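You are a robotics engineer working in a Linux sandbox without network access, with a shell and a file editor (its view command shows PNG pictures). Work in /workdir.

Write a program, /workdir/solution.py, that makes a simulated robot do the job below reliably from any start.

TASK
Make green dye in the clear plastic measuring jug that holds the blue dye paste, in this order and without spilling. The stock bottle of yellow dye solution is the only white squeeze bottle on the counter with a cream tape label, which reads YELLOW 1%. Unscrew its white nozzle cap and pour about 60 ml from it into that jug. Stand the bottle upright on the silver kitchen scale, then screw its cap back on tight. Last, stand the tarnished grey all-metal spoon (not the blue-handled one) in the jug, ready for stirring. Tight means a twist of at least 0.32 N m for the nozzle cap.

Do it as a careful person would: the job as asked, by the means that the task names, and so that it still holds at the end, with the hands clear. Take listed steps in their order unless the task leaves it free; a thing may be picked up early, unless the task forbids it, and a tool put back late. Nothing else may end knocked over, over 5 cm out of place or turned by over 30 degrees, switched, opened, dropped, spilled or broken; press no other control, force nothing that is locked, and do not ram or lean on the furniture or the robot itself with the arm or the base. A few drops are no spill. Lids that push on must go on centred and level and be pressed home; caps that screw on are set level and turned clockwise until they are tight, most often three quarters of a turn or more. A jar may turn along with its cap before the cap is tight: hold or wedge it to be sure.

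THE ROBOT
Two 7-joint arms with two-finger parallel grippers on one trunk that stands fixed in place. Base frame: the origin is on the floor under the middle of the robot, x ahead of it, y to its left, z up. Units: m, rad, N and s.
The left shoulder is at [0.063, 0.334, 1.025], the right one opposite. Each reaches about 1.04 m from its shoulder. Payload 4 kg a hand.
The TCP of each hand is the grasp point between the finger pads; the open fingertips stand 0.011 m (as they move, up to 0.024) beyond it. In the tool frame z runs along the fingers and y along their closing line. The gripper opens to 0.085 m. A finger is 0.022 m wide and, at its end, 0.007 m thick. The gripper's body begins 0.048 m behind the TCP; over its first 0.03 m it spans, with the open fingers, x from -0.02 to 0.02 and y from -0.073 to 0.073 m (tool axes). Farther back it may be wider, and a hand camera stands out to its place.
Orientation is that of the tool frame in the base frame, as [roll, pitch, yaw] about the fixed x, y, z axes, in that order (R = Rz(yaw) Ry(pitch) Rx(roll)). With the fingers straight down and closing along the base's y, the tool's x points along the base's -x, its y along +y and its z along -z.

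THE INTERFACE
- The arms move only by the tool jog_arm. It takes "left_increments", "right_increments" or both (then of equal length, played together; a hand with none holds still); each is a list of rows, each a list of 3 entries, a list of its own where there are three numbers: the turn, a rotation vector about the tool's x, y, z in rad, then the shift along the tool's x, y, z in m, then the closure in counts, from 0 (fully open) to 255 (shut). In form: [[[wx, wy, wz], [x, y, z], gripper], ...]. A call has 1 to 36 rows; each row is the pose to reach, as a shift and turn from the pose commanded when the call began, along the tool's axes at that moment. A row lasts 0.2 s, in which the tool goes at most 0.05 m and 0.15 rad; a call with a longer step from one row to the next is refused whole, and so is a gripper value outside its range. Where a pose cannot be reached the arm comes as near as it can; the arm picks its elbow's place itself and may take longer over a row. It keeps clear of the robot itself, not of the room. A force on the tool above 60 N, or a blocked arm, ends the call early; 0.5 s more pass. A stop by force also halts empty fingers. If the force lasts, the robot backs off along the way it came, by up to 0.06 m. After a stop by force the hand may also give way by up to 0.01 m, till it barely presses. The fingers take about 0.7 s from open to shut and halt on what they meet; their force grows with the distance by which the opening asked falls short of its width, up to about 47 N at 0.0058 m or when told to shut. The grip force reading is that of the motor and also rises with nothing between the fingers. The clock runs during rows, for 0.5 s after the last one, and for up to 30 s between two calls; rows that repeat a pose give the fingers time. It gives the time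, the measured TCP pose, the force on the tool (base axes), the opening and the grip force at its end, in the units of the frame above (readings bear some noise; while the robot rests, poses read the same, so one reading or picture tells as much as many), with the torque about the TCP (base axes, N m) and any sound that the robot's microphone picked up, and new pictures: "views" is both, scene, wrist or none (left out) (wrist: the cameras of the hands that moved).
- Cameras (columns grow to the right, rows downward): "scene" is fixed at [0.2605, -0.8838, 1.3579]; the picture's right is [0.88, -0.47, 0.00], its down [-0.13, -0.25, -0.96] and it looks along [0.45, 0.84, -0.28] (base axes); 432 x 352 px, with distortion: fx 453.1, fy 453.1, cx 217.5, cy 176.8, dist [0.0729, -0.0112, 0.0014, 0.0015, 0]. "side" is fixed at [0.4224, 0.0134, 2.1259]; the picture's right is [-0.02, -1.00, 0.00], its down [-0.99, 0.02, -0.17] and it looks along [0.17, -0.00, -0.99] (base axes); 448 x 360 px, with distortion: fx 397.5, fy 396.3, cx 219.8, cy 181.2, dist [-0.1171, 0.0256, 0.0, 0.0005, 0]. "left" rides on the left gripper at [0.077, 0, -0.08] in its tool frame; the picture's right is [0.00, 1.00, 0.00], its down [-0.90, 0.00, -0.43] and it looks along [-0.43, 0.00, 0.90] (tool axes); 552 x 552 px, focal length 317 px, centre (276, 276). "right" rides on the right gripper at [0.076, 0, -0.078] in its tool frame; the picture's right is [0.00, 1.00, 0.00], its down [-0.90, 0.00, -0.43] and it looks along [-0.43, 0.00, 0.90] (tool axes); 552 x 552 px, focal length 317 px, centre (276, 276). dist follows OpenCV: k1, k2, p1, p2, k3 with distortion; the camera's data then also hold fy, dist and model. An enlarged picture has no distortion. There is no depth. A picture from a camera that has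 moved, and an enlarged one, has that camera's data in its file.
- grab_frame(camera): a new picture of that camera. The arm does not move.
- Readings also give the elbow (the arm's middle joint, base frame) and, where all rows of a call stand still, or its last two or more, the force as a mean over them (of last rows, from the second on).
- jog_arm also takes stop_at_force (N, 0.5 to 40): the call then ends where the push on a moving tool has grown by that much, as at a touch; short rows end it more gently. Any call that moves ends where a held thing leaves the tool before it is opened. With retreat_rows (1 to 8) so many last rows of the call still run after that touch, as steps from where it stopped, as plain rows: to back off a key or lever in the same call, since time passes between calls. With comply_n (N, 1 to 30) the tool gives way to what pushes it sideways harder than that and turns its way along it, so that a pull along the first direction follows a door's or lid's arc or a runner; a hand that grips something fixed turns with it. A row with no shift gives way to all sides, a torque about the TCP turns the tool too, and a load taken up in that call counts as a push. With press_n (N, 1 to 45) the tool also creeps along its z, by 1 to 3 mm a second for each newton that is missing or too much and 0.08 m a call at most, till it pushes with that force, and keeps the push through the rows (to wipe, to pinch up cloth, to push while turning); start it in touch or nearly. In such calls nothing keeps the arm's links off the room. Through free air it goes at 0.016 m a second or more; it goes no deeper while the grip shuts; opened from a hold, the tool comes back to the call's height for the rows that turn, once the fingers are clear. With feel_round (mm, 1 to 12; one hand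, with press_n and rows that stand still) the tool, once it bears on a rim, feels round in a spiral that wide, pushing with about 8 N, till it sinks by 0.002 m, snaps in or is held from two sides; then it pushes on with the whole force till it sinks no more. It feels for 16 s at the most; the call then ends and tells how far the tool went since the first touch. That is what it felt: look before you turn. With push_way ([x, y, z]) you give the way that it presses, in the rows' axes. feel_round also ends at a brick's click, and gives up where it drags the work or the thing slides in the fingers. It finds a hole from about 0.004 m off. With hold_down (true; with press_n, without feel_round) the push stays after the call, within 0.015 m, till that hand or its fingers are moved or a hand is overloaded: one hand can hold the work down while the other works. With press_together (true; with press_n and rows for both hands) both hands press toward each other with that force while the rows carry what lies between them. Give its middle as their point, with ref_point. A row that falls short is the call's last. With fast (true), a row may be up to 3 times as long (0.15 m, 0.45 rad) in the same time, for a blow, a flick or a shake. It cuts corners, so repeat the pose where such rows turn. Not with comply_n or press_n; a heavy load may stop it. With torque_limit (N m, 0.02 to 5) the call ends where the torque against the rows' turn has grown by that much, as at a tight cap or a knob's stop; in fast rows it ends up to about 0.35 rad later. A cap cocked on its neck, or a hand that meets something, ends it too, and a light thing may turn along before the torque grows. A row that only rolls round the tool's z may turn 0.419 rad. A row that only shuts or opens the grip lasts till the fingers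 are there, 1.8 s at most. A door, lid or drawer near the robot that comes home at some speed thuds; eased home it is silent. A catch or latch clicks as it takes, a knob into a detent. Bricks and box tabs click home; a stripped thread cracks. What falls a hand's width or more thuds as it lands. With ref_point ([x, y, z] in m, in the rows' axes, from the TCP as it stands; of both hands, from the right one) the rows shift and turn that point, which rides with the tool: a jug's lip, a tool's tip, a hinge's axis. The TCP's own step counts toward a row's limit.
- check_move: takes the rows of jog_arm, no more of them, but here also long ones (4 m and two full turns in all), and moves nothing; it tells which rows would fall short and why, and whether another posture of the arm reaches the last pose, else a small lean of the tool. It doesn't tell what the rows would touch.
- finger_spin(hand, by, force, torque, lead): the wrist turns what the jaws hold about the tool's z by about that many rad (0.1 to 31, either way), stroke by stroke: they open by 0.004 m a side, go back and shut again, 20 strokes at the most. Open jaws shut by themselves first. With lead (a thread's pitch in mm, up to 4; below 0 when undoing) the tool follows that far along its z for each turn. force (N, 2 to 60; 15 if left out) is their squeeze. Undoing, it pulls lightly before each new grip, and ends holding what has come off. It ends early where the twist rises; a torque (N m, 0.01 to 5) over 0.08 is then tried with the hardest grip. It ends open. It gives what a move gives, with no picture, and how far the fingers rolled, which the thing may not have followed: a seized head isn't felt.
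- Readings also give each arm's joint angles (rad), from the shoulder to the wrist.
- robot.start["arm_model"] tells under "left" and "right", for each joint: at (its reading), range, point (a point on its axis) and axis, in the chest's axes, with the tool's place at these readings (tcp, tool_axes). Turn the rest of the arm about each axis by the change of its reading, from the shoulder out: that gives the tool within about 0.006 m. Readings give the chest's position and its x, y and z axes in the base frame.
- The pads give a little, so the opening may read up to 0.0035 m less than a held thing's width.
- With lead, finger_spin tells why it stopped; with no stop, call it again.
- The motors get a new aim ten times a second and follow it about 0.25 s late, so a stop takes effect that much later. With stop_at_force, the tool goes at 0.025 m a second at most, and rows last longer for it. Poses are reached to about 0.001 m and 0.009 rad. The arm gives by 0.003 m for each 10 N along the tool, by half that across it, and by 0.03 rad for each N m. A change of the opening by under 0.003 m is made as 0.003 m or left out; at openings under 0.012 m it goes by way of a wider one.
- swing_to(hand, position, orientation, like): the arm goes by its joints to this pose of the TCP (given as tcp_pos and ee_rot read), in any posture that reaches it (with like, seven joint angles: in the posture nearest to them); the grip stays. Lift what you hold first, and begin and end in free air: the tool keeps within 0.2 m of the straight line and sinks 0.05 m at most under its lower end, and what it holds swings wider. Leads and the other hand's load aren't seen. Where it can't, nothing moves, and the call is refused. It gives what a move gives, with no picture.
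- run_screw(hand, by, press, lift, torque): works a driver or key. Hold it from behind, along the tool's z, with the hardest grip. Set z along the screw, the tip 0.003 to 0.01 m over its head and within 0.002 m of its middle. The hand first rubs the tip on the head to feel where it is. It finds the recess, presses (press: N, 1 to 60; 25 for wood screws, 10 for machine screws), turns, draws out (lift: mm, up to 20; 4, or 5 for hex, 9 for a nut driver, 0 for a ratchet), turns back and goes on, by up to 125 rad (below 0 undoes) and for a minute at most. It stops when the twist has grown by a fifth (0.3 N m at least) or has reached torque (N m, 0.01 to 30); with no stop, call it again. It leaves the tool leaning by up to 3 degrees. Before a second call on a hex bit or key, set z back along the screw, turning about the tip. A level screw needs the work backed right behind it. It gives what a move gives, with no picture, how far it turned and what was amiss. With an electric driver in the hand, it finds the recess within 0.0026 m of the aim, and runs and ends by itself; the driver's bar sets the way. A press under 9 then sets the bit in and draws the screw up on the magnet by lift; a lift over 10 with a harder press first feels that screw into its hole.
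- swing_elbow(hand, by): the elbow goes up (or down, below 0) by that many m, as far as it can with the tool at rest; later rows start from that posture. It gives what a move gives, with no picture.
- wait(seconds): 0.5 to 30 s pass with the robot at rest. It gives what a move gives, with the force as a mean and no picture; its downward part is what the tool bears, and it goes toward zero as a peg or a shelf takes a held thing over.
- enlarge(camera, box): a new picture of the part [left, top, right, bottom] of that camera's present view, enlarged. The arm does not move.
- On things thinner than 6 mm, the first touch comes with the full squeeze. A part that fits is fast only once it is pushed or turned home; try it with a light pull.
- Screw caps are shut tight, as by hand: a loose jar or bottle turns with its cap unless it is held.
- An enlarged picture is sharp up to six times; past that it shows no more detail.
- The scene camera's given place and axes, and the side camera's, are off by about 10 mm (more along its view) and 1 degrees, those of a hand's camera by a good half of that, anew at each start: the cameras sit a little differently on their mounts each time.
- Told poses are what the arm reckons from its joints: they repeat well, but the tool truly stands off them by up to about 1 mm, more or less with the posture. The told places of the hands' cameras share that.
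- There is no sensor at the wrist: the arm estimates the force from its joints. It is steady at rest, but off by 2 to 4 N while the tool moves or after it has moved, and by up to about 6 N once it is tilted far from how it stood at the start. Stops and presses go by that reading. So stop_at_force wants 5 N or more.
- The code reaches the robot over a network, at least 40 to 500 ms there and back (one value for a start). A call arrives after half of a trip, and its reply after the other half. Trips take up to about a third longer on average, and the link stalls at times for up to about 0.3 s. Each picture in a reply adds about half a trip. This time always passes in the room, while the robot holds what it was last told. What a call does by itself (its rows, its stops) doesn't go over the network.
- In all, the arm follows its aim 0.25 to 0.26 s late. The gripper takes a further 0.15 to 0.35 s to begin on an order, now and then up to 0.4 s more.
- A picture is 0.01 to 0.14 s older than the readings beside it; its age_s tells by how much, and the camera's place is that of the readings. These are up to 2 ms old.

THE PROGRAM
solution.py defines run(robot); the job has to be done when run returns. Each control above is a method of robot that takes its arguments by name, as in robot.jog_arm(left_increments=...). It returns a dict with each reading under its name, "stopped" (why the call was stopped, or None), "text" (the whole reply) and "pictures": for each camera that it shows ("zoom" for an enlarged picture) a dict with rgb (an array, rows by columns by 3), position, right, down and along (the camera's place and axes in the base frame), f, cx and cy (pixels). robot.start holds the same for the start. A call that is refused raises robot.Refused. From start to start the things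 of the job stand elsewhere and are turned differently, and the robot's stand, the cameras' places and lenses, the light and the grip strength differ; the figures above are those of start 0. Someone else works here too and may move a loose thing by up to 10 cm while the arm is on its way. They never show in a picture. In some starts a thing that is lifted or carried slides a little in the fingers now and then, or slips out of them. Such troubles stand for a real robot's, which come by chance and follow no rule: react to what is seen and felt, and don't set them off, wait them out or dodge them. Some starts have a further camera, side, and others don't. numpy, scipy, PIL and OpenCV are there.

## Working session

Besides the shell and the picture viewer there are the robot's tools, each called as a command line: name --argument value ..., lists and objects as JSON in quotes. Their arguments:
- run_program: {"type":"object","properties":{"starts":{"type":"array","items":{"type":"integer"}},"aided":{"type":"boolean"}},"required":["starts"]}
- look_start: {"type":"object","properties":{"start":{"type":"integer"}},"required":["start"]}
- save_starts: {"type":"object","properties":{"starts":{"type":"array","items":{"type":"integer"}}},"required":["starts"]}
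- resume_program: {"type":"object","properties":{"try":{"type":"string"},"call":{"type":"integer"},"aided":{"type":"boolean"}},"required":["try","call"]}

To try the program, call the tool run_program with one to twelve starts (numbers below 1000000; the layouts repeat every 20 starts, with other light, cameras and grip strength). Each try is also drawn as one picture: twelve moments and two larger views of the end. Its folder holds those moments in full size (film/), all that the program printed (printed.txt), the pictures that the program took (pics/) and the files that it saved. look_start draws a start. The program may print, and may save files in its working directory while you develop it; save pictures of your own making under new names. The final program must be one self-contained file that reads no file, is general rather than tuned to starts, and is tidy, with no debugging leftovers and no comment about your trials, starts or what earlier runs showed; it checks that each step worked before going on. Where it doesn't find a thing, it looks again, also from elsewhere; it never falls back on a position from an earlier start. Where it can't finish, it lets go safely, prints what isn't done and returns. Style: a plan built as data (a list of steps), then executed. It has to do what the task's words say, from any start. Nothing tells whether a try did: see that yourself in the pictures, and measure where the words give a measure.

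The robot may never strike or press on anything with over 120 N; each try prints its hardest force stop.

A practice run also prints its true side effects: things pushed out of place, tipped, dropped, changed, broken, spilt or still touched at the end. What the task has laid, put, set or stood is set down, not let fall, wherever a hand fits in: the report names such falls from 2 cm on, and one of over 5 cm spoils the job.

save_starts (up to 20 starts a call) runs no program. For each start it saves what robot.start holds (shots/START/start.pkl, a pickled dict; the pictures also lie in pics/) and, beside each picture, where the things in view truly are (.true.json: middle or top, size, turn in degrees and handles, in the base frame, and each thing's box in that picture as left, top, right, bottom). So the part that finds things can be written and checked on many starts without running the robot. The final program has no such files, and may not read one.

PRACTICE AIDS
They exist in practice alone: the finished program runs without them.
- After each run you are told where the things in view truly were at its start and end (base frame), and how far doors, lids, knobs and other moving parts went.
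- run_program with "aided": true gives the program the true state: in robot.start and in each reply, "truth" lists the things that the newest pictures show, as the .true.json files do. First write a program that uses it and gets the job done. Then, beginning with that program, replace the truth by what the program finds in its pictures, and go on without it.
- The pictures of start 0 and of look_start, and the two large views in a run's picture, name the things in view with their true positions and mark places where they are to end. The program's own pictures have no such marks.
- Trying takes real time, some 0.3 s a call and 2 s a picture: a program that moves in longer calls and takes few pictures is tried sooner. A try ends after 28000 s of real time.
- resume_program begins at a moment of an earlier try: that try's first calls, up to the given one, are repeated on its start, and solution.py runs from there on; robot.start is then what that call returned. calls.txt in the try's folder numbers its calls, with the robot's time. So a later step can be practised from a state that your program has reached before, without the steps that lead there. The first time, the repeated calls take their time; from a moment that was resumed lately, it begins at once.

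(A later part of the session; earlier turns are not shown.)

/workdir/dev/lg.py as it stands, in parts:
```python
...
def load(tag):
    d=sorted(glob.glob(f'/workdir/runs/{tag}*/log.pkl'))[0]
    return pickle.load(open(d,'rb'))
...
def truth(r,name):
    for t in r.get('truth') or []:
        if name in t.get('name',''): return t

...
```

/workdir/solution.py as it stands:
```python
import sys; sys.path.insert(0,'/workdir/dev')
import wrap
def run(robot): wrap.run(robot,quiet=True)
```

run_program --starts '[5,6,7,8,9,10,11,19]' --aided true

```text
start 5: the program ran to its end; ended at 177 s after 68 calls; force stops 0; side effects: mixing jug tipped; spilled 30 ml or g; mixing jug was pushed out of place; stock yellow is still touched; stock yellow/cap is still touched; something was spilt; picture: runs/016_start5/film.png
truly, at the start (base frame, m): dye stock bottle middle [0.707, -0.204, 0.981], turned 115.0 degrees; plastic measuring jug middle [0.665, -0.011, 0.956], turned -149.0 degrees; kitchen scale pan top [0.748, -0.35, 0.918], turned -90.0 degrees; tarnished spoon middle [0.66, 0.378, 0.904], turned -90.0 degrees; mixing jug top [0.65, -0.02, 0.904], turned -149.0 degrees; nozzle cap middle [0.707, -0.204, 1.068], turned 115.0 degrees; blue-handled spoon middle [0.662, 0.205, 0.906], turned 73.0 degrees
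truly, at the end (base frame, m): dye stock bottle middle [0.641, 0.08, 1.066], turned 134.0 degrees; plastic measuring jug middle [0.312, 0.064, 0.04], turned 40.0 degrees; kitchen scale pan top [0.748, -0.35, 0.918], turned -90.0 degrees; tarnished spoon middle [0.66, 0.378, 0.904], turned -90.0 degrees; mixing jug top [0.294, 0.116, 0.04], turned 40.0 degrees; nozzle cap middle [0.556, -0.276, 1.191], turned -111.0 degrees; ringed tablespoon measure middle [0.705, 0.068, 0.905], turned 143.0 degrees; teaspoon measure middle [0.732, 0.065, 0.902], turned 96.0 degrees; blue-handled spoon middle [0.663, 0.207, 0.906], turned 73.0 degrees; spoon ring middle [0.754, 0.045, 0.912], turned to -1.3 degrees (shut -40.0, open 40.0); eighth-teaspoon measure middle [0.804, 0.058, 0.903], turned to 21.2 degrees (shut -70.0, open 70.0); half-teaspoon measure middle [0.811, -0.013, 0.902], turned 40.0 degrees; kitchen scale tare button middle [0.644, -0.405, 0.919], slid to -0.0 (shut 0.0, open 0.002); squeeze bottle middle [0.901, 0.181, 0.981], turned -70.0 degrees; kitchen scale middle [0.73, -0.35, 0.909], turned -90.0 degrees; narrow powder spatula middle [0.841, -0.12, 0.904], turned -87.0 degrees
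truly, parts that move: kitchen scale tare button slides from 0 (shut) to 2 (open) mm: -0 at the start, -0 to -0 on the way, -0 at the end; dial turns from 0 (shut) to 355 (open) degrees: 0 at the start, 0 to 0 on the way, 0 at the end; eighth-teaspoon measure turns from -70 (shut) to 70 (open) degrees: -0 at the start, -0 to 21.2 on the way, 21.2 at the end; spoon ring turns from -40 (shut) to 40 (open) degrees: -0 at the start, -1.3 to -0 on the way, -1.3 at the end
== stopped: the jug was not found

start 6: the program ran to its end; ended at 164 s after 67 calls; force stops 0; side effects: stock yellow/cap is still touched; picture: runs/016_start6/film.png
truly, at the start (base frame, m): dye stock bottle middle [0.674, -0.155, 0.981], turned -23.0 degrees; plastic measuring jug middle [0.615, 0.039, 0.956], turned -149.0 degrees; kitchen scale pan top [0.698, -0.3, 0.918], turned -90.0 degrees; tarnished spoon middle [0.61, 0.428, 0.904], turned -90.0 degrees; mixing jug top [0.6, 0.03, 0.904], turned -149.0 degrees; nozzle cap middle [0.674, -0.155, 1.068], turned -23.0 degrees; kitchen scale tare button middle [0.594, -0.355, 0.919], slid to -0.0 (shut 0.0, open 0.002); blue-handled spoon middle [0.612, 0.255, 0.906], turned 73.0 degrees
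truly, at the end (base frame, m): dye stock bottle middle [0.682, -0.157, 0.981], turned -24.0 degrees; plastic measuring jug middle [0.615, 0.039, 0.956], turned -149.0 degrees; kitchen scale pan top [0.698, -0.3, 0.918], turned -90.0 degrees; tarnished spoon middle [0.61, 0.428, 0.904], turned -90.0 degrees; mixing jug top [0.6, 0.03, 0.904], turned -149.0 degrees; nozzle cap middle [0.508, -0.223, 1.191], turned 99.0 degrees; kitchen scale middle [0.68, -0.3, 0.909], turned -90.0 degrees; narrow powder spatula middle [0.791, -0.07, 0.904], turned -87.0 degrees; paper towel middle [0.807, -0.09, 0.9], its own corners [[0.719, -0.006, 0.9], [0.746, -0.195, 0.9], [0.895, -0.173, 0.9], [0.868, 0.015, 0.9]], 100% lying open; wide powder spatula middle [0.818, -0.076, 0.904], turned -85.0 degrees; kitchen scale tare button middle [0.594, -0.355, 0.919], slid to -0.0 (shut 0.0, open 0.002); half-teaspoon measure middle [0.761, 0.037, 0.902], turned 40.0 degrees; nozzle cap middle [0.89, -0.275, 0.917], turned -90.0 degrees; ringed tablespoon measure middle [0.648, 0.094, 0.905], turned 166.0 degrees; eighth-teaspoon measure middle [0.753, 0.11, 0.903], turned to -0.0 degrees (shut -70.0, open 70.0); teaspoon measure middle [0.682, 0.115, 0.902], turned 97.0 degrees
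truly, parts that move: kitchen scale tare button slides from 0 (shut) to 2 (open) mm: -0 at the start, -0 to -0 on the way, -0 at the end; dial turns from 0 (shut) to 355 (open) degrees: 0 at the start, 0 to 0 on the way, 0 at the end; spoon ring turns from -40 (shut) to 40 (open) degrees: -0 at the start, -0 to -0 on the way, -0 at the end; eighth-teaspoon measure turns from -70 (shut) to 70 (open) degrees: -0 at the start, -0 to -0 on the way, -0 at the end
== stopped: the jug was not found

start 7: the program ran to its end; ended at 389 s after 163 calls; force stops 0; side effects: none; picture: runs/016_start7/film.png
truly, at the start (base frame, m): dye stock bottle middle [0.583, -0.156, 0.981], turned -46.0 degrees; plastic measuring jug middle [0.615, -0.011, 0.956], turned -149.0 degrees; kitchen scale pan top [0.698, -0.35, 0.918], turned -90.0 degrees; tarnished spoon middle [0.61, 0.378, 0.904], turned -90.0 degrees; mixing jug top [0.6, -0.02, 0.904], turned -149.0 degrees; nozzle cap middle [0.583, -0.156, 1.068], turned -46.0 degrees; blue-handled spoon middle [0.612, 0.205, 0.906], turned 73.0 degrees; ringed tablespoon measure middle [0.648, 0.044, 0.905], turned 166.0 degrees; teaspoon measure middle [0.682, 0.065, 0.902], turned 97.0 degrees
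truly, at the end (base frame, m): dye stock bottle middle [0.688, -0.351, 0.999], turned -86.0 degrees; plastic measuring jug middle [0.615, -0.011, 0.956], turned -149.0 degrees; kitchen scale pan top [0.698, -0.35, 0.918], turned -90.0 degrees; tarnished spoon middle [0.618, -0.033, 0.979], turned 151.0 degrees; mixing jug top [0.6, -0.02, 0.904], turned -149.0 degrees; ringed tablespoon measure middle [0.648, 0.044, 0.905], turned 166.0 degrees; nozzle cap middle [0.688, -0.351, 1.086], turned -26.0 degrees; spoon ring middle [0.703, 0.042, 0.912], turned to -0.0 degrees (shut -40.0, open 40.0); teaspoon measure middle [0.682, 0.065, 0.902], turned 97.0 degrees; blue-handled spoon middle [0.612, 0.205, 0.906], turned 73.0 degrees; eighth-teaspoon measure middle [0.753, 0.06, 0.903], turned to -0.0 degrees (shut -70.0, open 70.0); half-teaspoon measure middle [0.761, -0.013, 0.902], turned 40.0 degrees; kitchen scale tare button middle [0.594, -0.405, 0.919], slid to -0.0 (shut 0.0, open 0.002); narrow powder spatula middle [0.791, -0.12, 0.904], turned -87.0 degrees; kitchen scale middle [0.68, -0.35, 0.909], turned -90.0 degrees; squeeze bottle middle [0.851, 0.181, 0.981], turned -70.0 degrees
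truly, parts that move: kitchen scale tare button slides from 0 (shut) to 2 (open) mm: -0 at the start, -0 to -0 on the way, -0 at the end; dial turns from 0 (shut) to 355 (open) degrees: 0 at the start, 0 to 0 on the way, 0 at the end; spoon ring turns from -40 (shut) to 40 (open) degrees: -0 at the start, -0 to -0 on the way, -0 at the end; eighth-teaspoon measure turns from -70 (shut) to 70 (open) degrees: -0 at the start, -0 to -0 on the way, -0 at the end
== done, with about 60 ml poured

start 8: the program ran to its end; ended at 335 s after 167 calls; force stops 0; side effects: none; picture: runs/016_start8/film.png
truly, at the start (base frame, m): dye stock bottle middle [0.741, -0.2, 0.981], turned -177.0 degrees; plastic measuring jug middle [0.665, -0.011, 0.956], turned -149.0 degrees; kitchen scale pan top [0.748, -0.35, 0.918], turned -90.0 degrees; tarnished spoon middle [0.646, 0.448, 0.904], turned 80.0 degrees; mixing jug top [0.65, -0.02, 0.904], turned -149.0 degrees; blue-handled spoon middle [0.662, 0.205, 0.906], turned 73.0 degrees; nozzle cap middle [0.741, -0.2, 1.068], turned -177.0 degrees
truly, at the end (base frame, m): dye stock bottle middle [0.74, -0.353, 0.999], turned 151.0 degrees; plastic measuring jug middle [0.666, -0.011, 0.956], turned -149.0 degrees; kitchen scale pan top [0.748, -0.35, 0.918], turned -90.0 degrees; tarnished spoon middle [0.671, -0.034, 0.98], turned 150.0 degrees; mixing jug top [0.65, -0.02, 0.904], turned -149.0 degrees; ringed tablespoon measure middle [0.698, 0.044, 0.905], turned 166.0 degrees; nozzle cap middle [0.74, -0.353, 1.086], turned -163.0 degrees; spoon ring middle [0.753, 0.042, 0.912], turned to -0.0 degrees (shut -40.0, open 40.0); teaspoon measure middle [0.732, 0.065, 0.902], turned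 97.0 degrees; blue-handled spoon middle [0.662, 0.205, 0.906], turned 73.0 degrees; eighth-teaspoon measure middle [0.803, 0.06, 0.903], turned to -0.0 degrees (shut -70.0, open 70.0); half-teaspoon measure middle [0.811, -0.013, 0.902], turned 40.0 degrees; kitchen scale tare button middle [0.644, -0.405, 0.919], slid to -0.0 (shut 0.0, open 0.002); narrow powder spatula middle [0.841, -0.12, 0.904], turned -87.0 degrees; kitchen scale middle [0.73, -0.35, 0.909], turned -90.0 degrees; squeeze bottle middle [0.901, 0.181, 0.981], turned -70.0 degrees
truly, parts that move: kitchen scale tare button slides from 0 (shut) to 2 (open) mm: -0 at the start, -0 to -0 on the way, -0 at the end; dial turns from 0 (shut) to 355 (open) degrees: 0 at the start, 0 to 0 on the way, 0 at the end; spoon ring turns from -40 (shut) to 40 (open) degrees: -0 at the start, -0 to -0 on the way, -0 at the end; eighth-teaspoon measure turns from -70 (shut) to 70 (open) degrees: -0 at the start, -0 to -0 on the way, -0 at the end
== done, with about 58 ml poured

start 9: the program ran to its end; ended at 340 s after 167 calls; force stops 0; side effects: none; picture: runs/016_start9/film.png
truly, at the start (base frame, m): dye stock bottle middle [0.586, -0.207, 0.981], turned -16.0 degrees; plastic measuring jug middle [0.615, -0.011, 0.956], turned -149.0 degrees; kitchen scale pan top [0.698, -0.35, 0.918], turned -90.0 degrees; tarnished spoon middle [0.592, 0.442, 0.904], turned -85.0 degrees; mixing jug top [0.6, -0.02, 0.904], turned -149.0 degrees; nozzle cap middle [0.586, -0.207, 1.068], turned -16.0 degrees; blue-handled spoon middle [0.612, 0.205, 0.906], turned 73.0 degrees; ringed tablespoon measure middle [0.648, 0.044, 0.905], turned 166.0 degrees
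truly, at the end (base frame, m): dye stock bottle middle [0.687, -0.349, 0.999], turned -56.0 degrees; plastic measuring jug middle [0.615, -0.011, 0.956], turned -149.0 degrees; kitchen scale pan top [0.698, -0.35, 0.918], turned -90.0 degrees; tarnished spoon middle [0.619, -0.031, 0.979], turned 150.0 degrees; mixing jug top [0.6, -0.02, 0.904], turned -149.0 degrees; ringed tablespoon measure middle [0.648, 0.044, 0.905], turned 166.0 degrees; nozzle cap middle [0.687, -0.349, 1.086], turned -11.0 degrees; spoon ring middle [0.703, 0.042, 0.912], turned to -0.0 degrees (shut -40.0, open 40.0); teaspoon measure middle [0.682, 0.065, 0.902], turned 97.0 degrees; blue-handled spoon middle [0.612, 0.205, 0.906], turned 73.0 degrees; eighth-teaspoon measure middle [0.753, 0.06, 0.903], turned to -0.0 degrees (shut -70.0, open 70.0); half-teaspoon measure middle [0.761, -0.013, 0.902], turned 40.0 degrees; kitchen scale tare button middle [0.594, -0.405, 0.919], slid to -0.0 (shut 0.0, open 0.002); narrow powder spatula middle [0.791, -0.12, 0.904], turned -87.0 degrees; kitchen scale middle [0.68, -0.35, 0.909], turned -90.0 degrees; paper towel middle [0.807, -0.14, 0.9], its own corners [[0.719, -0.056, 0.9], [0.746, -0.245, 0.9], [0.895, -0.223, 0.9], [0.868, -0.035, 0.9]], 100% lying open
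truly, parts that move: kitchen scale tare button slides from 0 (shut) to 2 (open) mm: -0 at the start, -0 to -0 on the way, -0 at the end; dial turns from 0 (shut) to 355 (open) degrees: 0 at the start, 0 to 0 on the way, 0 at the end; spoon ring turns from -40 (shut) to 40 (open) degrees: -0 at the start, -0 to -0 on the way, -0 at the end; eighth-teaspoon measure turns from -70 (shut) to 70 (open) degrees: -0 at the start, -0 to -0 on the way, -0 at the end
== done, with about 60 ml poured

start 10: the program ran to its end; ended at 333 s after 160 calls; force stops 0; side effects: none; picture: runs/016_start10/film.png
truly, at the start (base frame, m): dye stock bottle middle [0.66, -0.105, 0.981], turned 6.0 degrees; plastic measuring jug middle [0.665, 0.039, 0.956], turned -149.0 degrees; kitchen scale pan top [0.748, -0.3, 0.918], turned -90.0 degrees; tarnished spoon middle [0.644, 0.469, 0.904], turned -63.0 degrees; mixing jug top [0.65, 0.03, 0.904], turned -149.0 degrees; nozzle cap middle [0.66, -0.105, 1.068], turned 6.0 degrees; ringed tablespoon measure middle [0.698, 0.094, 0.905], turned 166.0 degrees
truly, at the end (base frame, m): dye stock bottle middle [0.742, -0.302, 0.999], turned -56.0 degrees; plastic measuring jug middle [0.665, 0.039, 0.956], turned -149.0 degrees; kitchen scale pan top [0.748, -0.3, 0.918], turned -90.0 degrees; tarnished spoon middle [0.668, 0.018, 0.979], turned 150.0 degrees; mixing jug top [0.65, 0.03, 0.904], turned -149.0 degrees; ringed tablespoon measure middle [0.698, 0.094, 0.905], turned 166.0 degrees; nozzle cap middle [0.742, -0.302, 1.086], turned 11.0 degrees; spoon ring middle [0.753, 0.092, 0.912], turned to -0.0 degrees (shut -40.0, open 40.0); teaspoon measure middle [0.732, 0.115, 0.902], turned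 97.0 degrees; blue-handled spoon middle [0.662, 0.255, 0.906], turned 73.0 degrees; eighth-teaspoon measure middle [0.803, 0.11, 0.903], turned to -0.0 degrees (shut -70.0, open 70.0); half-teaspoon measure middle [0.811, 0.037, 0.902], turned 40.0 degrees; kitchen scale tare button middle [0.644, -0.355, 0.919], slid to -0.0 (shut 0.0, open 0.002); narrow powder spatula middle [0.841, -0.07, 0.904], turned -87.0 degrees; kitchen scale middle [0.73, -0.3, 0.909], turned -90.0 degrees; paper towel middle [0.857, -0.09, 0.9], its own corners [[0.769, -0.006, 0.9], [0.796, -0.195, 0.9], [0.945, -0.173, 0.9], [0.918, 0.015, 0.9]], 100% lying open
truly, parts that move: kitchen scale tare button slides from 0 (shut) to 2 (open) mm: -0 at the start, -0 to -0 on the way, -0 at the end; dial turns from 0 (shut) to 355 (open) degrees: 0 at the start, 0 to 0 on the way, 0 at the end; eighth-teaspoon measure turns from -70 (shut) to 70 (open) degrees: -0 at the start, -0 to -0 on the way, -0 at the end; spoon ring turns from -40 (shut) to 40 (open) degrees: -0 at the start, -0 to -0 on the way, -0 at the end
== done, with about 62 ml poured

start 11: the program ran to its end; ended at 335 s after 160 calls; force stops 0; side effects: none; picture: runs/016_start11/film.png
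truly, at the start (base frame, m): dye stock bottle middle [0.588, -0.154, 0.981], turned 143.0 degrees; plastic measuring jug middle [0.615, -0.011, 0.956], turned -149.0 degrees; kitchen scale pan top [0.698, -0.35, 0.918], turned -90.0 degrees; tarnished spoon middle [0.61, 0.378, 0.904], turned -90.0 degrees; mixing jug top [0.6, -0.02, 0.904], turned -149.0 degrees; nozzle cap middle [0.588, -0.154, 1.068], turned 143.0 degrees; ringed tablespoon measure middle [0.648, 0.044, 0.905], turned 166.0 degrees; blue-handled spoon middle [0.612, 0.205, 0.906], turned 73.0 degrees; teaspoon measure middle [0.682, 0.065, 0.902], turned 97.0 degrees
truly, at the end (base frame, m): dye stock bottle middle [0.689, -0.35, 0.999], turned 63.0 degrees; plastic measuring jug middle [0.617, -0.012, 0.956], turned -148.0 degrees; kitchen scale pan top [0.698, -0.35, 0.918], turned -90.0 degrees; tarnished spoon middle [0.62, -0.032, 0.979], turned 150.0 degrees; mixing jug top [0.602, -0.021, 0.904], turned -148.0 degrees; ringed tablespoon measure middle [0.648, 0.044, 0.905], turned 166.0 degrees; nozzle cap middle [0.689, -0.35, 1.086], turned 157.0 degrees; spoon ring middle [0.703, 0.042, 0.912], turned to -0.0 degrees (shut -40.0, open 40.0); teaspoon measure middle [0.682, 0.065, 0.902], turned 97.0 degrees; blue-handled spoon middle [0.612, 0.205, 0.906], turned 73.0 degrees; eighth-teaspoon measure middle [0.753, 0.06, 0.903], turned to -0.0 degrees (shut -70.0, open 70.0); half-teaspoon measure middle [0.761, -0.013, 0.902], turned 40.0 degrees; kitchen scale tare button middle [0.594, -0.405, 0.919], slid to -0.0 (shut 0.0, open 0.002); kitchen scale middle [0.68, -0.35, 0.909], turned -90.0 degrees; narrow powder spatula middle [0.791, -0.12, 0.904], turned -87.0 degrees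; squeeze bottle middle [0.851, 0.181, 0.981], turned -70.0 degrees
truly, parts that move: kitchen scale tare button slides from 0 (shut) to 2 (open) mm: -0 at the start, -0 to -0 on the way, -0 at the end; dial turns from 0 (shut) to 355 (open) degrees: 0 at the start, 0 to 0 on the way, 0 at the end; spoon ring turns from -40 (shut) to 40 (open) degrees: -0 at the start, -0 to -0 on the way, -0 at the end; eighth-teaspoon measure turns from -70 (shut) to 70 (open) degrees: -0 at the start, -0 to -0 on the way, -0 at the end
== done, with about 62 ml poured

start 19: the program ran to its end; ended at 388 s after 160 calls; force stops 0; side effects: none; picture: runs/016_start19/film.png
truly, at the start (base frame, m): dye stock bottle middle [0.745, -0.202, 0.981], turned 91.0 degrees; plastic measuring jug middle [0.665, -0.061, 0.956], turned -149.0 degrees; kitchen scale pan top [0.748, -0.4, 0.918], turned -90.0 degrees; tarnished spoon middle [0.66, 0.328, 0.904], turned -90.0 degrees; mixing jug top [0.65, -0.07, 0.904], turned -149.0 degrees; blue-handled spoon middle [0.662, 0.155, 0.906], turned 73.0 degrees; ringed tablespoon measure middle [0.698, -0.006, 0.905], turned 166.0 degrees
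truly, at the end (base frame, m): dye stock bottle middle [0.741, -0.407, 0.999], turned 34.0 degrees; plastic measuring jug middle [0.665, -0.061, 0.956], turned -149.0 degrees; kitchen scale pan top [0.748, -0.4, 0.918], turned -90.0 degrees; tarnished spoon middle [0.668, -0.083, 0.979], turned 152.0 degrees; mixing jug top [0.65, -0.07, 0.904], turned -149.0 degrees; ringed tablespoon measure middle [0.698, -0.006, 0.905], turned 166.0 degrees; nozzle cap middle [0.741, -0.407, 1.086], turned 102.0 degrees; spoon ring middle [0.753, -0.008, 0.912], turned to -0.0 degrees (shut -40.0, open 40.0); teaspoon measure middle [0.732, 0.015, 0.902], turned 97.0 degrees; blue-handled spoon middle [0.662, 0.155, 0.906], turned 73.0 degrees; eighth-teaspoon measure middle [0.803, 0.01, 0.903], turned to -0.0 degrees (shut -70.0, open 70.0); half-teaspoon measure middle [0.811, -0.063, 0.902], turned 40.0 degrees; kitchen scale tare button middle [0.644, -0.455, 0.919], slid to -0.0 (shut 0.0, open 0.002); narrow powder spatula middle [0.841, -0.17, 0.904], turned -87.0 degrees; kitchen scale middle [0.73, -0.4, 0.909], turned -90.0 degrees; squeeze bottle middle [0.901, 0.131, 0.981], turned -70.0 degrees
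truly, parts that move: kitchen scale tare button slides from 0 (shut) to 2 (open) mm: -0 at the start, -0 to -0 on the way, -0 at the end; dial turns from 0 (shut) to 355 (open) degrees: 0 at the start, 0 to 0 on the way, 0 at the end; eighth-teaspoon measure turns from -70 (shut) to 70 (open) degrees: -0 at the start, -0 to -0 on the way, -0 at the end; spoon ring turns from -40 (shut) to 40 (open) degrees: -0 at the start, -0 to -0 on the way, -0 at the end
== done, with about 58 ml poured
```

```bash
cd /workdir; for d in runs/016*; do echo $d $(stat -c %y $d/solution.py | cut -c12-19) $(stat -c %y $d/lines.txt | cut -c12-19) $(tail -1 $d/lines.txt); done
```

```text
runs/016_start10 01:16:04 01:33:59 rss 719 MB cpu 20
runs/016_start11 01:17:11 01:35:24 rss 721 MB cpu 20
runs/016_start19 01:15:56 01:35:29 rss 720 MB cpu 20
runs/016_start5 01:16:05 01:24:01 rss 719 MB cpu 18
runs/016_start6 01:17:01 01:23:25 rss 721 MB cpu 17
runs/016_start7 01:16:08 01:35:55 rss 717 MB cpu 20
runs/016_start8 01:17:10 01:33:31 rss 718 MB cpu 20
runs/016_start9 01:17:16 01:34:47 rss 719 MB cpu 20
```

```bash
cd /workdir; for s in 5 6; do echo "--- $s"; cat runs/016_start$s/lines.txt | cut -c1-260; done; cat > dev/tr.py <<'E'
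import sys; sys.path.insert(0,'/workdir/dev')
from lg import *
L=load(sys.argv[1])['log']; a,b=int(sys.argv[2]),int(sys.argv[3]); names=sys.argv[4:] or ['mixing jug','dye stock bottle','nozzle cap']
last={}
for i,(n,k,r) in enumerate(L):
    out=[]
    for nm in names:
        t=truth(r,nm)
        if t:
            v=(t.get('top') or t.get('centre'),t.get('yaw'),t.get('tilt'))
            if v!=last.get(nm) : out.append(f'{nm[:3]}{v}'); last[nm]=v
    if a<=i+1<=b:
        h='left' if (k.get('hand')=='left' or 'left_increments' in k or k.get('camera')=='left') else 'right'
        print(i+1,n[:5],h[0],round(r.get('clock',0)),*( [r[h+'_tcp_pos'],r[h+'_force'],r[h+'_grip_width']] if 'clock' in r else []),*out,(r.get('stopped') or '')[:150], r.get('sound') or '')
E
python3 dev/tr.py 016_start5 54 68;python3 dev/tr.py 016_start6 54 67
```

```text
--- 5
  0     0 == find the bottle, jug, scale and spoon
 20    57  10 views, 788 features, mounts [array([-7. , -2. , -2.1]), array([-1.8, -3.2,  3.4])]
 20    57  stock bottle at [ 0.707 -0.204] 0
 20    57  jug at [ 0.6489 -0.0205] -153
 20    57  scale at [ 0.7476 -0.3499] 0
 20    57  grey spoon at [0.6586 0.3777] -90
 20    57 == take hold of the stock bottle
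 20    57  approach -10.0 merit 0.030
 24    86  stock bottle near [ 0.7071 -0.2034] 0.84
 26    88  stock bottle near [ 0.7061 -0.2033] 0.73
 29    91  held bottle [-0.7  0.4 -0.3] [-0.2  0.  -0. ] 0.79
 29    91 == unscrew its cap
 32   101  cap from above [ 1.2 -0.4  0. ] 0.73
 56   152  pull lifts the left hand by -0.1
 58   154  held cap [ 1.5 -0.8  0.8] [-0.4  1.2  0. ] 0.95
 58   154 == pour 60 ml into the jug
 62   164  jug near [ 0.6393 -0.0268] 0.13
 68   177 == stopped: the jug was not found
 68   177 == not done: pour 60 ml into the jug; stand the bottle on the scale; screw its cap on tight; let go of the bottle; peek; pick up the grey spoon; stand the spoon in the jug; take the hands clear
rss 719 MB cpu 18
--- 6
  0     0 == find the bottle, jug, scale and spoon
 20    56  10 views, 864 features, mounts [array([ 1.6, -1. ,  8.2]), array([7.2, 2.1, 4.8])]
 20    56  stock bottle at [ 0.6736 -0.1556] 0
 20    56  jug at [0.5992 0.0297] -150
 20    56  scale at [ 0.6978 -0.3011] -0
 20    56  grey spoon at [0.6099 0.4269] -90
 20    56 == take hold of the stock bottle
 20    56  approach -10.0 merit 0.030
 24    85  stock bottle near [ 0.6728 -0.1561] 0.71
 26    86  stock bottle near [ 0.6717 -0.156 ] 0.68
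 29    90  held bottle [-0.8 -1.   1. ] [-0.1 -0.3  0. ] 0.78
 29    90 == unscrew its cap
 32   100  cap from above [2.9 2.5 0. ] 0.67
 56   151  pull lifts the left hand by 0.0
 58   153  held cap [2.5 1.1 2.3] [-0.   1.4  0. ] 0.98
 58   153 == pour 60 ml into the jug
 60   158  left stopped: stopped in row 7 (left hand): the held thing left the tool; the commanded pose is now the measured one
 62   160  jug near [0.5981 0.0296] 0.23
 64   161  right swing refused: it found no way there; nothing moved
 66   164 == stopped: the jug was not found
 66   164 == not done: pour 60 ml into the jug; stand the bottle on the scale; screw its cap on tight; let go of the bottle; peek; pick up the grey spoon; stand the spoon in the jug; take the hands clear
rss 721 MB cpu 17
54 jog_a r 147 [0.7013, -0.199, 1.0793] [0.6, 2.6, -0.7] 0.0379  
55 jog_a r 150 [0.703, -0.2094, 1.0798] [0.7, -1.0, -0.3] 0.0379 dye([0.707, -0.203, 0.981], 115.0, 0) noz([0.707, -0.203, 1.073], -125.0, 0)  
56 jog_a r 152 [0.7026, -0.2078, 1.0874] [1.3, 0.5, -1.1] 0.0379 dye([0.707, -0.204, 0.981], 115.0, 0) noz([0.707, -0.201, 1.081], -125.0, 0)  
57 jog_a r 154 [0.6823, -0.2422, 1.1736] [0.7, 0.0, -1.5] 0.0379 noz([0.686, -0.236, 1.167], -125.0, 0)  
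58 grab_ r 0  
59 swing r 158 [0.5455, -0.4669, 1.1539] [0.6, 2.2, -2.4] 0.0379 noz([0.554, -0.462, 1.15], -155.0, 18)  
60 jog_a l 163 [0.6363, 0.0811, 1.1183] [1.2, -1.8, 1.4] 0.0491 mix([0.596, 0.01, 0.239], -4.0, None) dye([0.641, 0.081, 1.067], 134.0, 0)  
61 swing r 164 [0.4943, -0.2413, 1.1394] [-0.3, -1.3, -2.0] 0.0379 mix([0.294, 0.116, 0.04], 40.0, None) dye([0.641, 0.08, 1.066], 134.0, 0) noz([0.5, -0.233, 1.137], -131.0, 28)  
62 grab_ r 0 noz([0.5, -0.234, 1.137], -131.0, 28)  
63 swing r 166 [0.4945, -0.2417, 1.1393] [-0.3, -1.4, -2.0] 0.0379  
64 grab_ r 0  
65 swing r 171 [0.4473, -0.1372, 1.1834] [-1.5, 0.8, -3.4] 0.0377 noz([0.454, -0.133, 1.18], -152.0, 18)  
66 grab_ r 0  
67 swing r 177 [0.5536, -0.2823, 1.1928] [-0.2, 1.7, -1.9] 0.0372 noz([0.556, -0.276, 1.191], -111.0, 25)  
68 grab_ r 0  
54 jog_a r 146 [0.6662, -0.1514, 1.0791] [0.4, 0.4, 0.5] 0.0376  
55 jog_a r 149 [0.6696, -0.162, 1.0805] [0.1, -3.5, -0.3] 0.0376 dye([0.674, -0.155, 0.981], -24.0, 0) noz([0.674, -0.154, 1.074], 94.0, 0)  
56 jog_a r 151 [0.6689, -0.16, 1.0869] [0.1, -0.3, 0.5] 0.0376 dye([0.674, -0.157, 0.981], -24.0, 0) noz([0.673, -0.152, 1.08], 94.0, 0)  
57 jog_a r 153 [0.6513, -0.1972, 1.174] [-0.9, 0.1, -0.5] 0.0376 dye([0.674, -0.156, 0.981], -24.0, 0) noz([0.655, -0.189, 1.167], 94.0, 0)  
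58 grab_ r 0 noz([0.655, -0.189, 1.168], 94.0, 0)  
59 swing r 157 [0.4961, -0.4178, 1.1527] [-0.5, 0.0, -0.7] 0.0376 noz([0.505, -0.412, 1.149], 61.0, 18)  
60 jog_a l 158 [0.6688, -0.1553, 1.1084] [3.1, -1.1, -0.3] 0.0327 dye([0.682, -0.157, 0.981], -24.0, 0) stopped in row 7 (left hand): the held thing left the tool; the commanded pose is now the measured one 
61 swing r 160 [0.4441, -0.191, 1.1396] [0.2, 0.7, 0.1] 0.0376 noz([0.45, -0.183, 1.138], 85.0, 27)  
62 grab_ r 0  
63 swing r 161 [0.4442, -0.1917, 1.1392] [0.3, 0.4, -0.4] 0.0376 noz([0.45, -0.184, 1.138], 85.0, 27)  
64 grab_ r 0  
65 swing r 164 [0.504, -0.2321, 1.1927] [0.2, -0.1, -1.0] 0.0376 noz([0.507, -0.223, 1.191], 99.0, 23)  
66 grab_ r 0  
```

View /workdir/runs/016_start5/film.png

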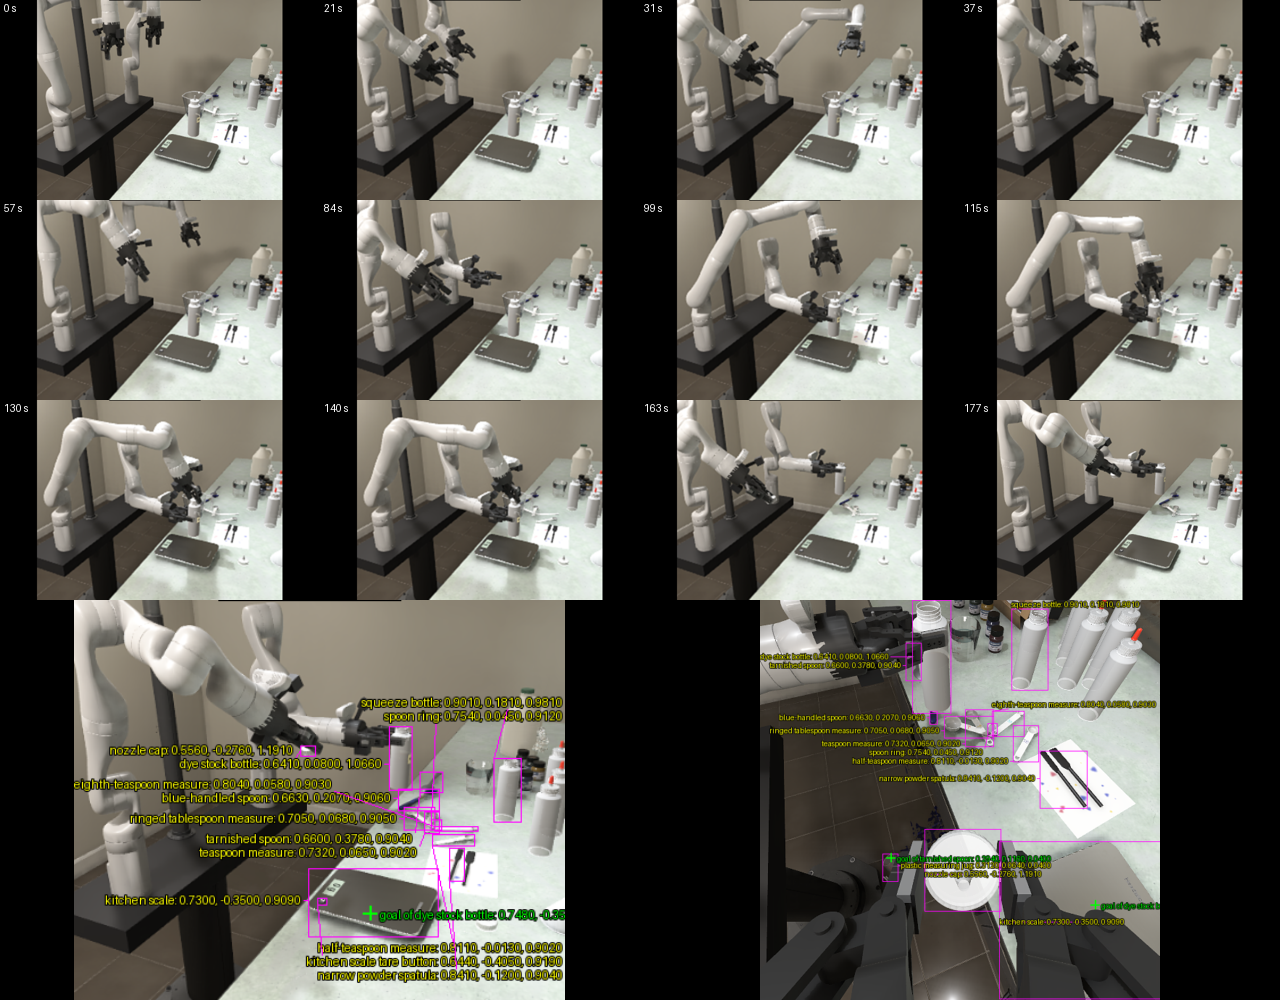

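```bash
cd /workdir; for s in 7 19; do echo "--- $s"; grep -v "cap gap\|==" runs/016_start$s/lines.txt | cut -c1-130; done; for s in 8 9 10 11; do echo "--- $s"; grep "held bottle\|held cap\|held spoon\|full\|refus\|miss \|missed\| at \|turned 4[0-9][0-9]\|turned 5\|stopped" runs/016_start$s/lines.txt | cut -c1-100 | awk '{$2="";print}' | tr '\n' ';' | sed 's/held bottle/hb/g; s/right stopped: stopped in//g; s/(right hand): the torque grew by the amount asked//g'; echo; done
```

```text
--- 7
 20    65  10 views, 1028 features, mounts [array([ 1.1, -0.4, -7.2]), array([-0. , -4.2,  9. ])]
 20    65  stock bottle at [ 0.5828 -0.1566] 0
 20    65  jug at [ 0.5994 -0.0208] -153
 20    65  scale at [ 0.6974 -0.3514] 0
 20    65  grey spoon at [0.6099 0.3776] -90
 20    65  approach -2.5 merit 0.022
 24    97  stock bottle near [ 0.5838 -0.1557] 0.82
 26    99  stock bottle near [ 0.5831 -0.1557] 0.76
 29   104  held bottle [-0.1  0.6 -0.4] [-0.1 -0.2  0. ] 0.75
 29   104  right swing refused: it found no way there; nothing moved
 32   110  cap from above [0.2 0.3 0. ] 0.77
 56   169  pull lifts the left hand by 0.0
 58   172  held cap [0.3 0.4 1.2] [-0.5  1.3  0. ] 0.86
 62   182  jug near [ 0.5997 -0.0222] 0.69
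 65   186  held bottle [-0.3  0.2 -0.3] [ 0.  -0.4  0. ] 0.76
 65   186  level [(127.5, 0.048)] noise 0.0008
 67   192  held bottle [-0.9 -0.1 -0.6] [-0.2 -0.  -0. ] 0.86
 68   192  jug near [ 0.5991 -0.022 ] 0.69
 70   202  tilt 88.91 reached 88.97
 73   212  held bottle [-0.3  0.6 -0.2] [-0.2 -0.2 -0. ] 0.75
 73   212  level [] noise 0.0008
 75   215  held bottle [-0.3  0.6 -0.3] [-0.2 -0.2 -0. ] 0.76
 75   215  level [] noise 0.0006
 77   219  scale near [ 0.6968 -0.3512] 0.88
 77   219  approach -40.0 merit 0.030
 79   225  scale near [ 0.6968 -0.3513] 0.73
 80   225  held bottle [-3.4  0.3 -4.5] [-0.3 -2.9 -0. ] 0.58
 82   229  held bottle [-4.1 -0.6 -4.3] [-0.2 -3.2 -0. ] 0.57
 87   238  stands [ 0.6879 -0.3502  0.9174] lean 0.1 0.69
 90   242  held bottle [ 0.2 -0.1  0.1] [-0.3 -0.5 -0. ] 0.76
 93   248  held cap [-0.2 -0.1 -0.2] [-0.  -0.1  0. ] 0.94
 93   248  neck [ 0.1 -1.4  0. ] 0.93
 95   254  miss [ 0.1  0.5 -0. ] held up [ 0.3 -0.6  1.7] [0.1 1.1 5. ]
 97   256  held up [-0.2 -0.1  2.3] [0.4 2.1 3.4]
 98   260  turned 97 twist -0.01 slack 0.12 force [1.8 3.1 7.6]
104   273  turned 193 twist 0.09 slack 0.08 force [1.6 1.  2.7]
110   286  turned 289 twist 0.14 slack 0.04 force [0.1 1.5 4.2]
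116   298  turned 386 twist 0.20 slack -0.00 force [ 2.4 -1.7  3. ]
122   313  right stopped: stopped in row 18 (right hand): the torque grew by the amount asked; the commanded pose is now the measu
122   313  turned 436 twist 0.08 slack 0.02 force [ 0.6 -0.2  0.8]
123   316  right stopped: stopped in row 6 (right hand): the torque grew by the amount asked; the commanded pose is now the measur
129   330  left missed by (0.0010850795494591165, np.float64(0.022461876176261573))
131   332  stock bottle near [ 0.6875 -0.3508] 0.89
137   346  grey spoon near [0.6112 0.3792] 0.89
139   348  grey spoon near [0.6108 0.3809] 0.84
143   356  spoon width 0.0173
146   362  jug near [ 0.5993 -0.0224] 0.67
149   370  jug near [ 0.599  -0.0225] 0.68
151   370  held spoon [-5.8 -0.5 -2.3] [-3.5  2.5 -0.3] 0.85
154   374  held spoon [-6.3 -0.3 -2.8] [-3.4  2.6 -0.2] 0.77
160   384  spoon stands [ 0.568 -0.005  0.904] [-0.56  0.31 -0.77] 0.72
rss 717 MB cpu 20
--- 19
 20    64  10 views, 529 features, mounts [array([2.6, 2.2, 2. ]), array([2.6, 0.4, 4.6])]
 20    64  stock bottle at [ 0.7469 -0.2033] 0
 20    64  jug at [ 0.6498 -0.0703] -150
 20    64  scale at [ 0.7485 -0.4034] -0
 20    64  grey spoon at [0.6604 0.3286] -90
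 20    64  approach 15.0 merit 0.016
 24    96  stock bottle near [ 0.7439 -0.2016] 0.79
 26    98  stock bottle near [ 0.7423 -0.2019] 0.84
 29   104  held bottle [-0.4  0.5  0.6] [-0.2 -0.2  0. ] 0.83
 32   115  cap from above [3.  0.2 0. ] 0.67
 56   173  pull lifts the left hand by -0.1
 58   176  held cap [ 1.2 -0.4  3.8] [0.2 1.  0. ] 0.97
 62   187  jug near [ 0.6508 -0.0729] 0.69
 65   192  held bottle [0.1 0.9 0.4] [ 0.  -0.4  0. ] 0.86
 65   192  level [(132.5, 0.103)] noise 0.0012
 67   197  held bottle [-0.4  0.3  0.3] [-0.1 -0.3 -0. ] 0.83
 68   197  jug near [ 0.6508 -0.0725] 0.69
 70   207  tilt 88.42 reached 88.28
 73   217  held bottle [-0.2  1.2 -0.1] [-0.  -0.2 -0. ] 0.74
 73   217  level [(74.0, 0.053), (130.5, 0.055)] noise 0.0009
 73   217  full 132.5 now 74.0 poured 58.5 lag 2.40
 75   220  scale near [ 0.748  -0.4022] 0.75
 75   220  approach -40.0 merit 0.030
 77   226  scale near [ 0.7477 -0.4024] 0.64
 78   226  held bottle [-0.8  1.4  0.3] [-0.1 -0.6 -0. ] 0.82
 80   230  held bottle [-0.4  1.5 -0.5] [-0.2 -0.7 -0. ] 0.82
 85   238  stands [ 0.7391 -0.4026  0.9188] lean 0.5 0.88
 88   242  held bottle [0.1 1.  0.5] [-0.5 -0.6 -0. ] 0.86
 91   248  held cap [-0.  -0.5 -0.1] [ 0.6 -0.2 -0. ] 0.97
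 91   248  neck [ 2.3 -5.5  0. ] 0.72
 93   254  miss [-0.1 -0.2 -0. ] held up [-0.2  0.1  5.4] [-0.7 -0.1  7.2]
 95   256  held up [-0.2  0.4  5.5] [-2.3  0.8  4.9]
 96   260  turned 93 twist -0.03 slack -0.14 force [-3.2  1.8  7.6]
102   272  turned 189 twist -0.01 slack -0.10 force [-3.4  3.2  1.5]
108   284  turned 285 twist -0.02 slack -0.11 force [-2.9  3.6 -0.7]
114   298  turned 381 twist 0.15 slack -0.25 force [-1.8  3.3 -1.7]
120   312  right stopped: stopped in row 21 (right hand): the torque grew by the amount asked; the commanded pose is now the measu
120   312  turned 440 twist -0.11 slack -0.15 force [-1.7 -0.6 -0.9]
121   315  right stopped: stopped in row 8 (right hand): the torque grew by the amount asked; the commanded pose is now the measur
127   330  left missed by (0.0015743417922504583, np.float64(0.0329743523099159))
129   331  stock bottle near [ 0.7397 -0.4044] 0.66
135   345  grey spoon near [0.6608 0.326 ] 0.83
137   347  grey spoon near [0.6608 0.3279] 0.70
141   355  spoon width 0.0168
144   361  jug near [ 0.6504 -0.0728] 0.72
147   369  jug near [ 0.6504 -0.0726] 0.63
149   369  held spoon [-11.   -1.5  -2.7] [-4.9  3.1 -0. ] 0.74
152   373  held spoon [-6.2 -1.3 -4. ] [-4.1  3.2 -0.4] 0.70
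158   382  spoon stands [ 0.618 -0.056  0.904] [-0.57  0.3  -0.76] 0.67
rss 720 MB cpu 20
--- 8
20  stock bottle at [ 0.7419 -0.1997] 0;20  jug at [ 0.6499 -0.0195] -147;20  scale at [ 0.7486 -0.3512] 0;20  grey spoon at [0.6463 0.4496] 80;29  hb [-1.6 0.5 0.2] [-0.2 -0.1 -0. ] 0.71;58  held cap [ 1.7 -0.5 2.8] [-0. 1. -0.] 0.97;65  hb [-1. 0.4 0.3] [ 0.1 -0.4 0. ] 0.85;67  hb [-1.5 0. 0.3] [-0.2 -0.2 -0. ] 0.88;73  hb [-1.3 0.4 -0. ] [-0. -0.3 -0. ] 0.74;73  full 129.0 now 70.5 poured 58.5 lag 2.46;78  hb [-1.2 0.3 -0. ] [-0.2 -0.4 -0. ] 0.81;80  hb [-0.8 -0.9 0.3] [-0.2 -0.6 -0. ] 0.81;88  hb [-0.7 0. 1.9] [-0.2 -0.7 0. ] 0.79;91  held cap [-0.1 0. 0.4] [-0.3 0.1 0. ] 0.95;93  miss [ 0. -0.4 0. ] held up [0. 0.3 5.5] [1.4 1.4 5.4];120   row 18 ; the c;120  turned 436 twist 0.04 slack -0.42 force [1.6 2.3 0.3];127   row 3 ; the co;127  turned 462 twist -0.09 slack -0.30 force [ 3.2 1.1 -0.6];128   row 4 ; the co;134  left missed by (0.0023230603149594097, np.float64(0.05246134806799246));156  held spoon [ 1.9 0.5 -1. ] [-3.1 0.3 -0.4] 0.79;159  held spoon [ 1.2 0.3 -1.2] [-2.6 0.2 -0.4] 0.78;
--- 9
20  stock bottle at [ 0.5856 -0.2064] 0;20  jug at [ 0.5989 -0.0208] -153;20  scale at [ 0.6972 -0.3478] 0;20  grey spoon at [0.5909 0.4412] -85;29  hb [-0.6 -0.8 -0.9] [-0. -0.2 0. ] 0.86;58  held cap [ 1.8 0.4 -0.9] [0.3 0.6 0. ] 0.81;65  hb [-0.5 -0.4 -0.9] [-0.1 0.1 -0. ] 0.88;67  hb [-0.9 -0.6 -0.1] [-0.1 0. 0. ] 0.90;73  hb [-0.6 -0.4 -1. ] [-0. -0.1 0. ] 0.86;73  full 130.5 now 70.5 poured 60.0 lag 2.35;78  hb [-0.2 -1.3 -0.7] [-0.2 -0.1 -0. ] 0.76;80  hb [ 0.2 -1. -0.4] [-0.3 -0.5 -0. ] 0.78;88  hb [ 0.3 -1.3 0. ] [ 0.1 -0.5 -0. ] 0.83;91  held cap [-0.3 0.5 0.4] [-0.5 0.3 -0. ] 0.88;93  miss [ 0.4 -0.3 0. ] held up [-0.3 0.2 1.6] [2.1 0.1 3.8];120   row 20 ; the c;120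  turned 438 twist 0.09 slack 0.22 force [ 0.6 -1.2 0.6];127   row 3 ; the co;127  turned 461 twist -0.29 slack 0.18 force [ 2.5 -0.7 1.3];128   row 7 ; the co;134  left missed by (0.002026624565690192, np.float64(0.044622707740660406));156  held spoon [ 0.7 1.1 -1.4] [-2.7 -0.1 0.2] 0.71;159  held spoon [ 0.5 1. -0.4] [-0.8 0.6 0.4] 0.64;
--- 10
20  stock bottle at [ 0.661 -0.1048] 0;20  jug at [0.6506 0.0303] -150;20  scale at [ 0.749 -0.2994] 0;20  grey spoon at [0.6458 0.4693] -63;29  hb [-0.5 0.3 0.9] [ 0.2 -0.1 -0. ] 0.76;58  held cap [ 2.4 0.1 -0.6] [0.6 0.5 0. ] 0.88;65  hb [-0.3 0.2 0.7] [ 0.2 -0.2 0. ] 0.75;67  hb [-0.6 0.2 1.5] [ 0. -0.1 0. ] 0.86;73  hb [-1.8 0.2 0.7] [-0.1 -1.6 -0. ] 0.68;73  full 175.0 now 113.5 poured 61.5 lag 2.24;78  hb [-1.6 -0.4 0.2] [-0.2 -2. -0. ] 0.71;80  hb [-1.9 -0.3 -0. ] [-0.1 -1.8 -0. ] 0.71;88  hb [-0.4 -0.6 1.1] [ 0.1 -0.8 0. ] 0.75;91  held cap [-4.7 0.2 3.3] [ 0. -3.4 0. ] 0.91;93  miss [ 0.1 -0.1 -0. ] held up [-0.5 0.1 0.2] [-0.2 -0.1 3.6];120   row 23 ; the c;120  turned 444 twist -0.30 slack 0.07 force [1.1 1.3 3.3];121   row 5 ; the co;127  left missed by (0.0019437165784360686, np.float64(0.030461633649019437));149  held spoon [ 2.6 0.8 -3.5] [-2.9 0.4 0.7] 0.85;152  held spoon [ 2. 0.2 -3. ] [-1. 0.4 0.8] 0.77;
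--- 11
20  stock bottle at [ 0.587 -0.1539] 0;20  jug at [ 0.5987 -0.0207] -153;20  scale at [ 0.6964 -0.3493] 0;20  grey spoon at [0.6096 0.3774] -90;29  hb [-1.4 -0.5 -0.2] [ 0.3 -0.4 -0. ] 0.72;58  held cap [1.8 1. 1.2] [-0.2 1.5 0. ] 0.84;65  hb [-0.8 -0.9 -0.7] [ 0.4 -0.3 0. ] 0.81;67  hb [-1.9 -1. 1.1] [ 0.2 -0.3 0. ] 0.88;73  hb [-1.9 -1. -0.7] [ 0.2 -0.2 0. ] 0.76;73  full 164.5 now 103.0 poured 61.5 lag 2.18;78  hb [-1.3 -1.4 -0. ] [ 0. -0.3 0. ] 0.75;80  hb [-2.1 -1. -0.7] [ 0.1 -1.4 0. ] 0.78;88  hb [-0.3 -1.4 0.3] [ 0.4 -0.5 0. ] 0.85;91  held cap [-0.4 0.3 -0.6] [ 0.4 -0. -0. ] 0.91;93  miss [-0.2 0.6 0. ] held up [-0.4 -0.5 2. ] [0.3 1.1 5.7];120   row 19 ; the c;120  turned 436 twist -0.01 slack 0.14 force [0.1 0.1 1.8];121   row 8 ; the co;127  left missed by (0.0016582907674197872, np.float64(0.029848799409770053));149  held spoon [-12.1 0.7 -1.3] [-4.1 4.5 0.2] 0.71;152  held spoon [-18.7 1. -0.5] [-2.7 5.7 -0.1] 0.69;
```

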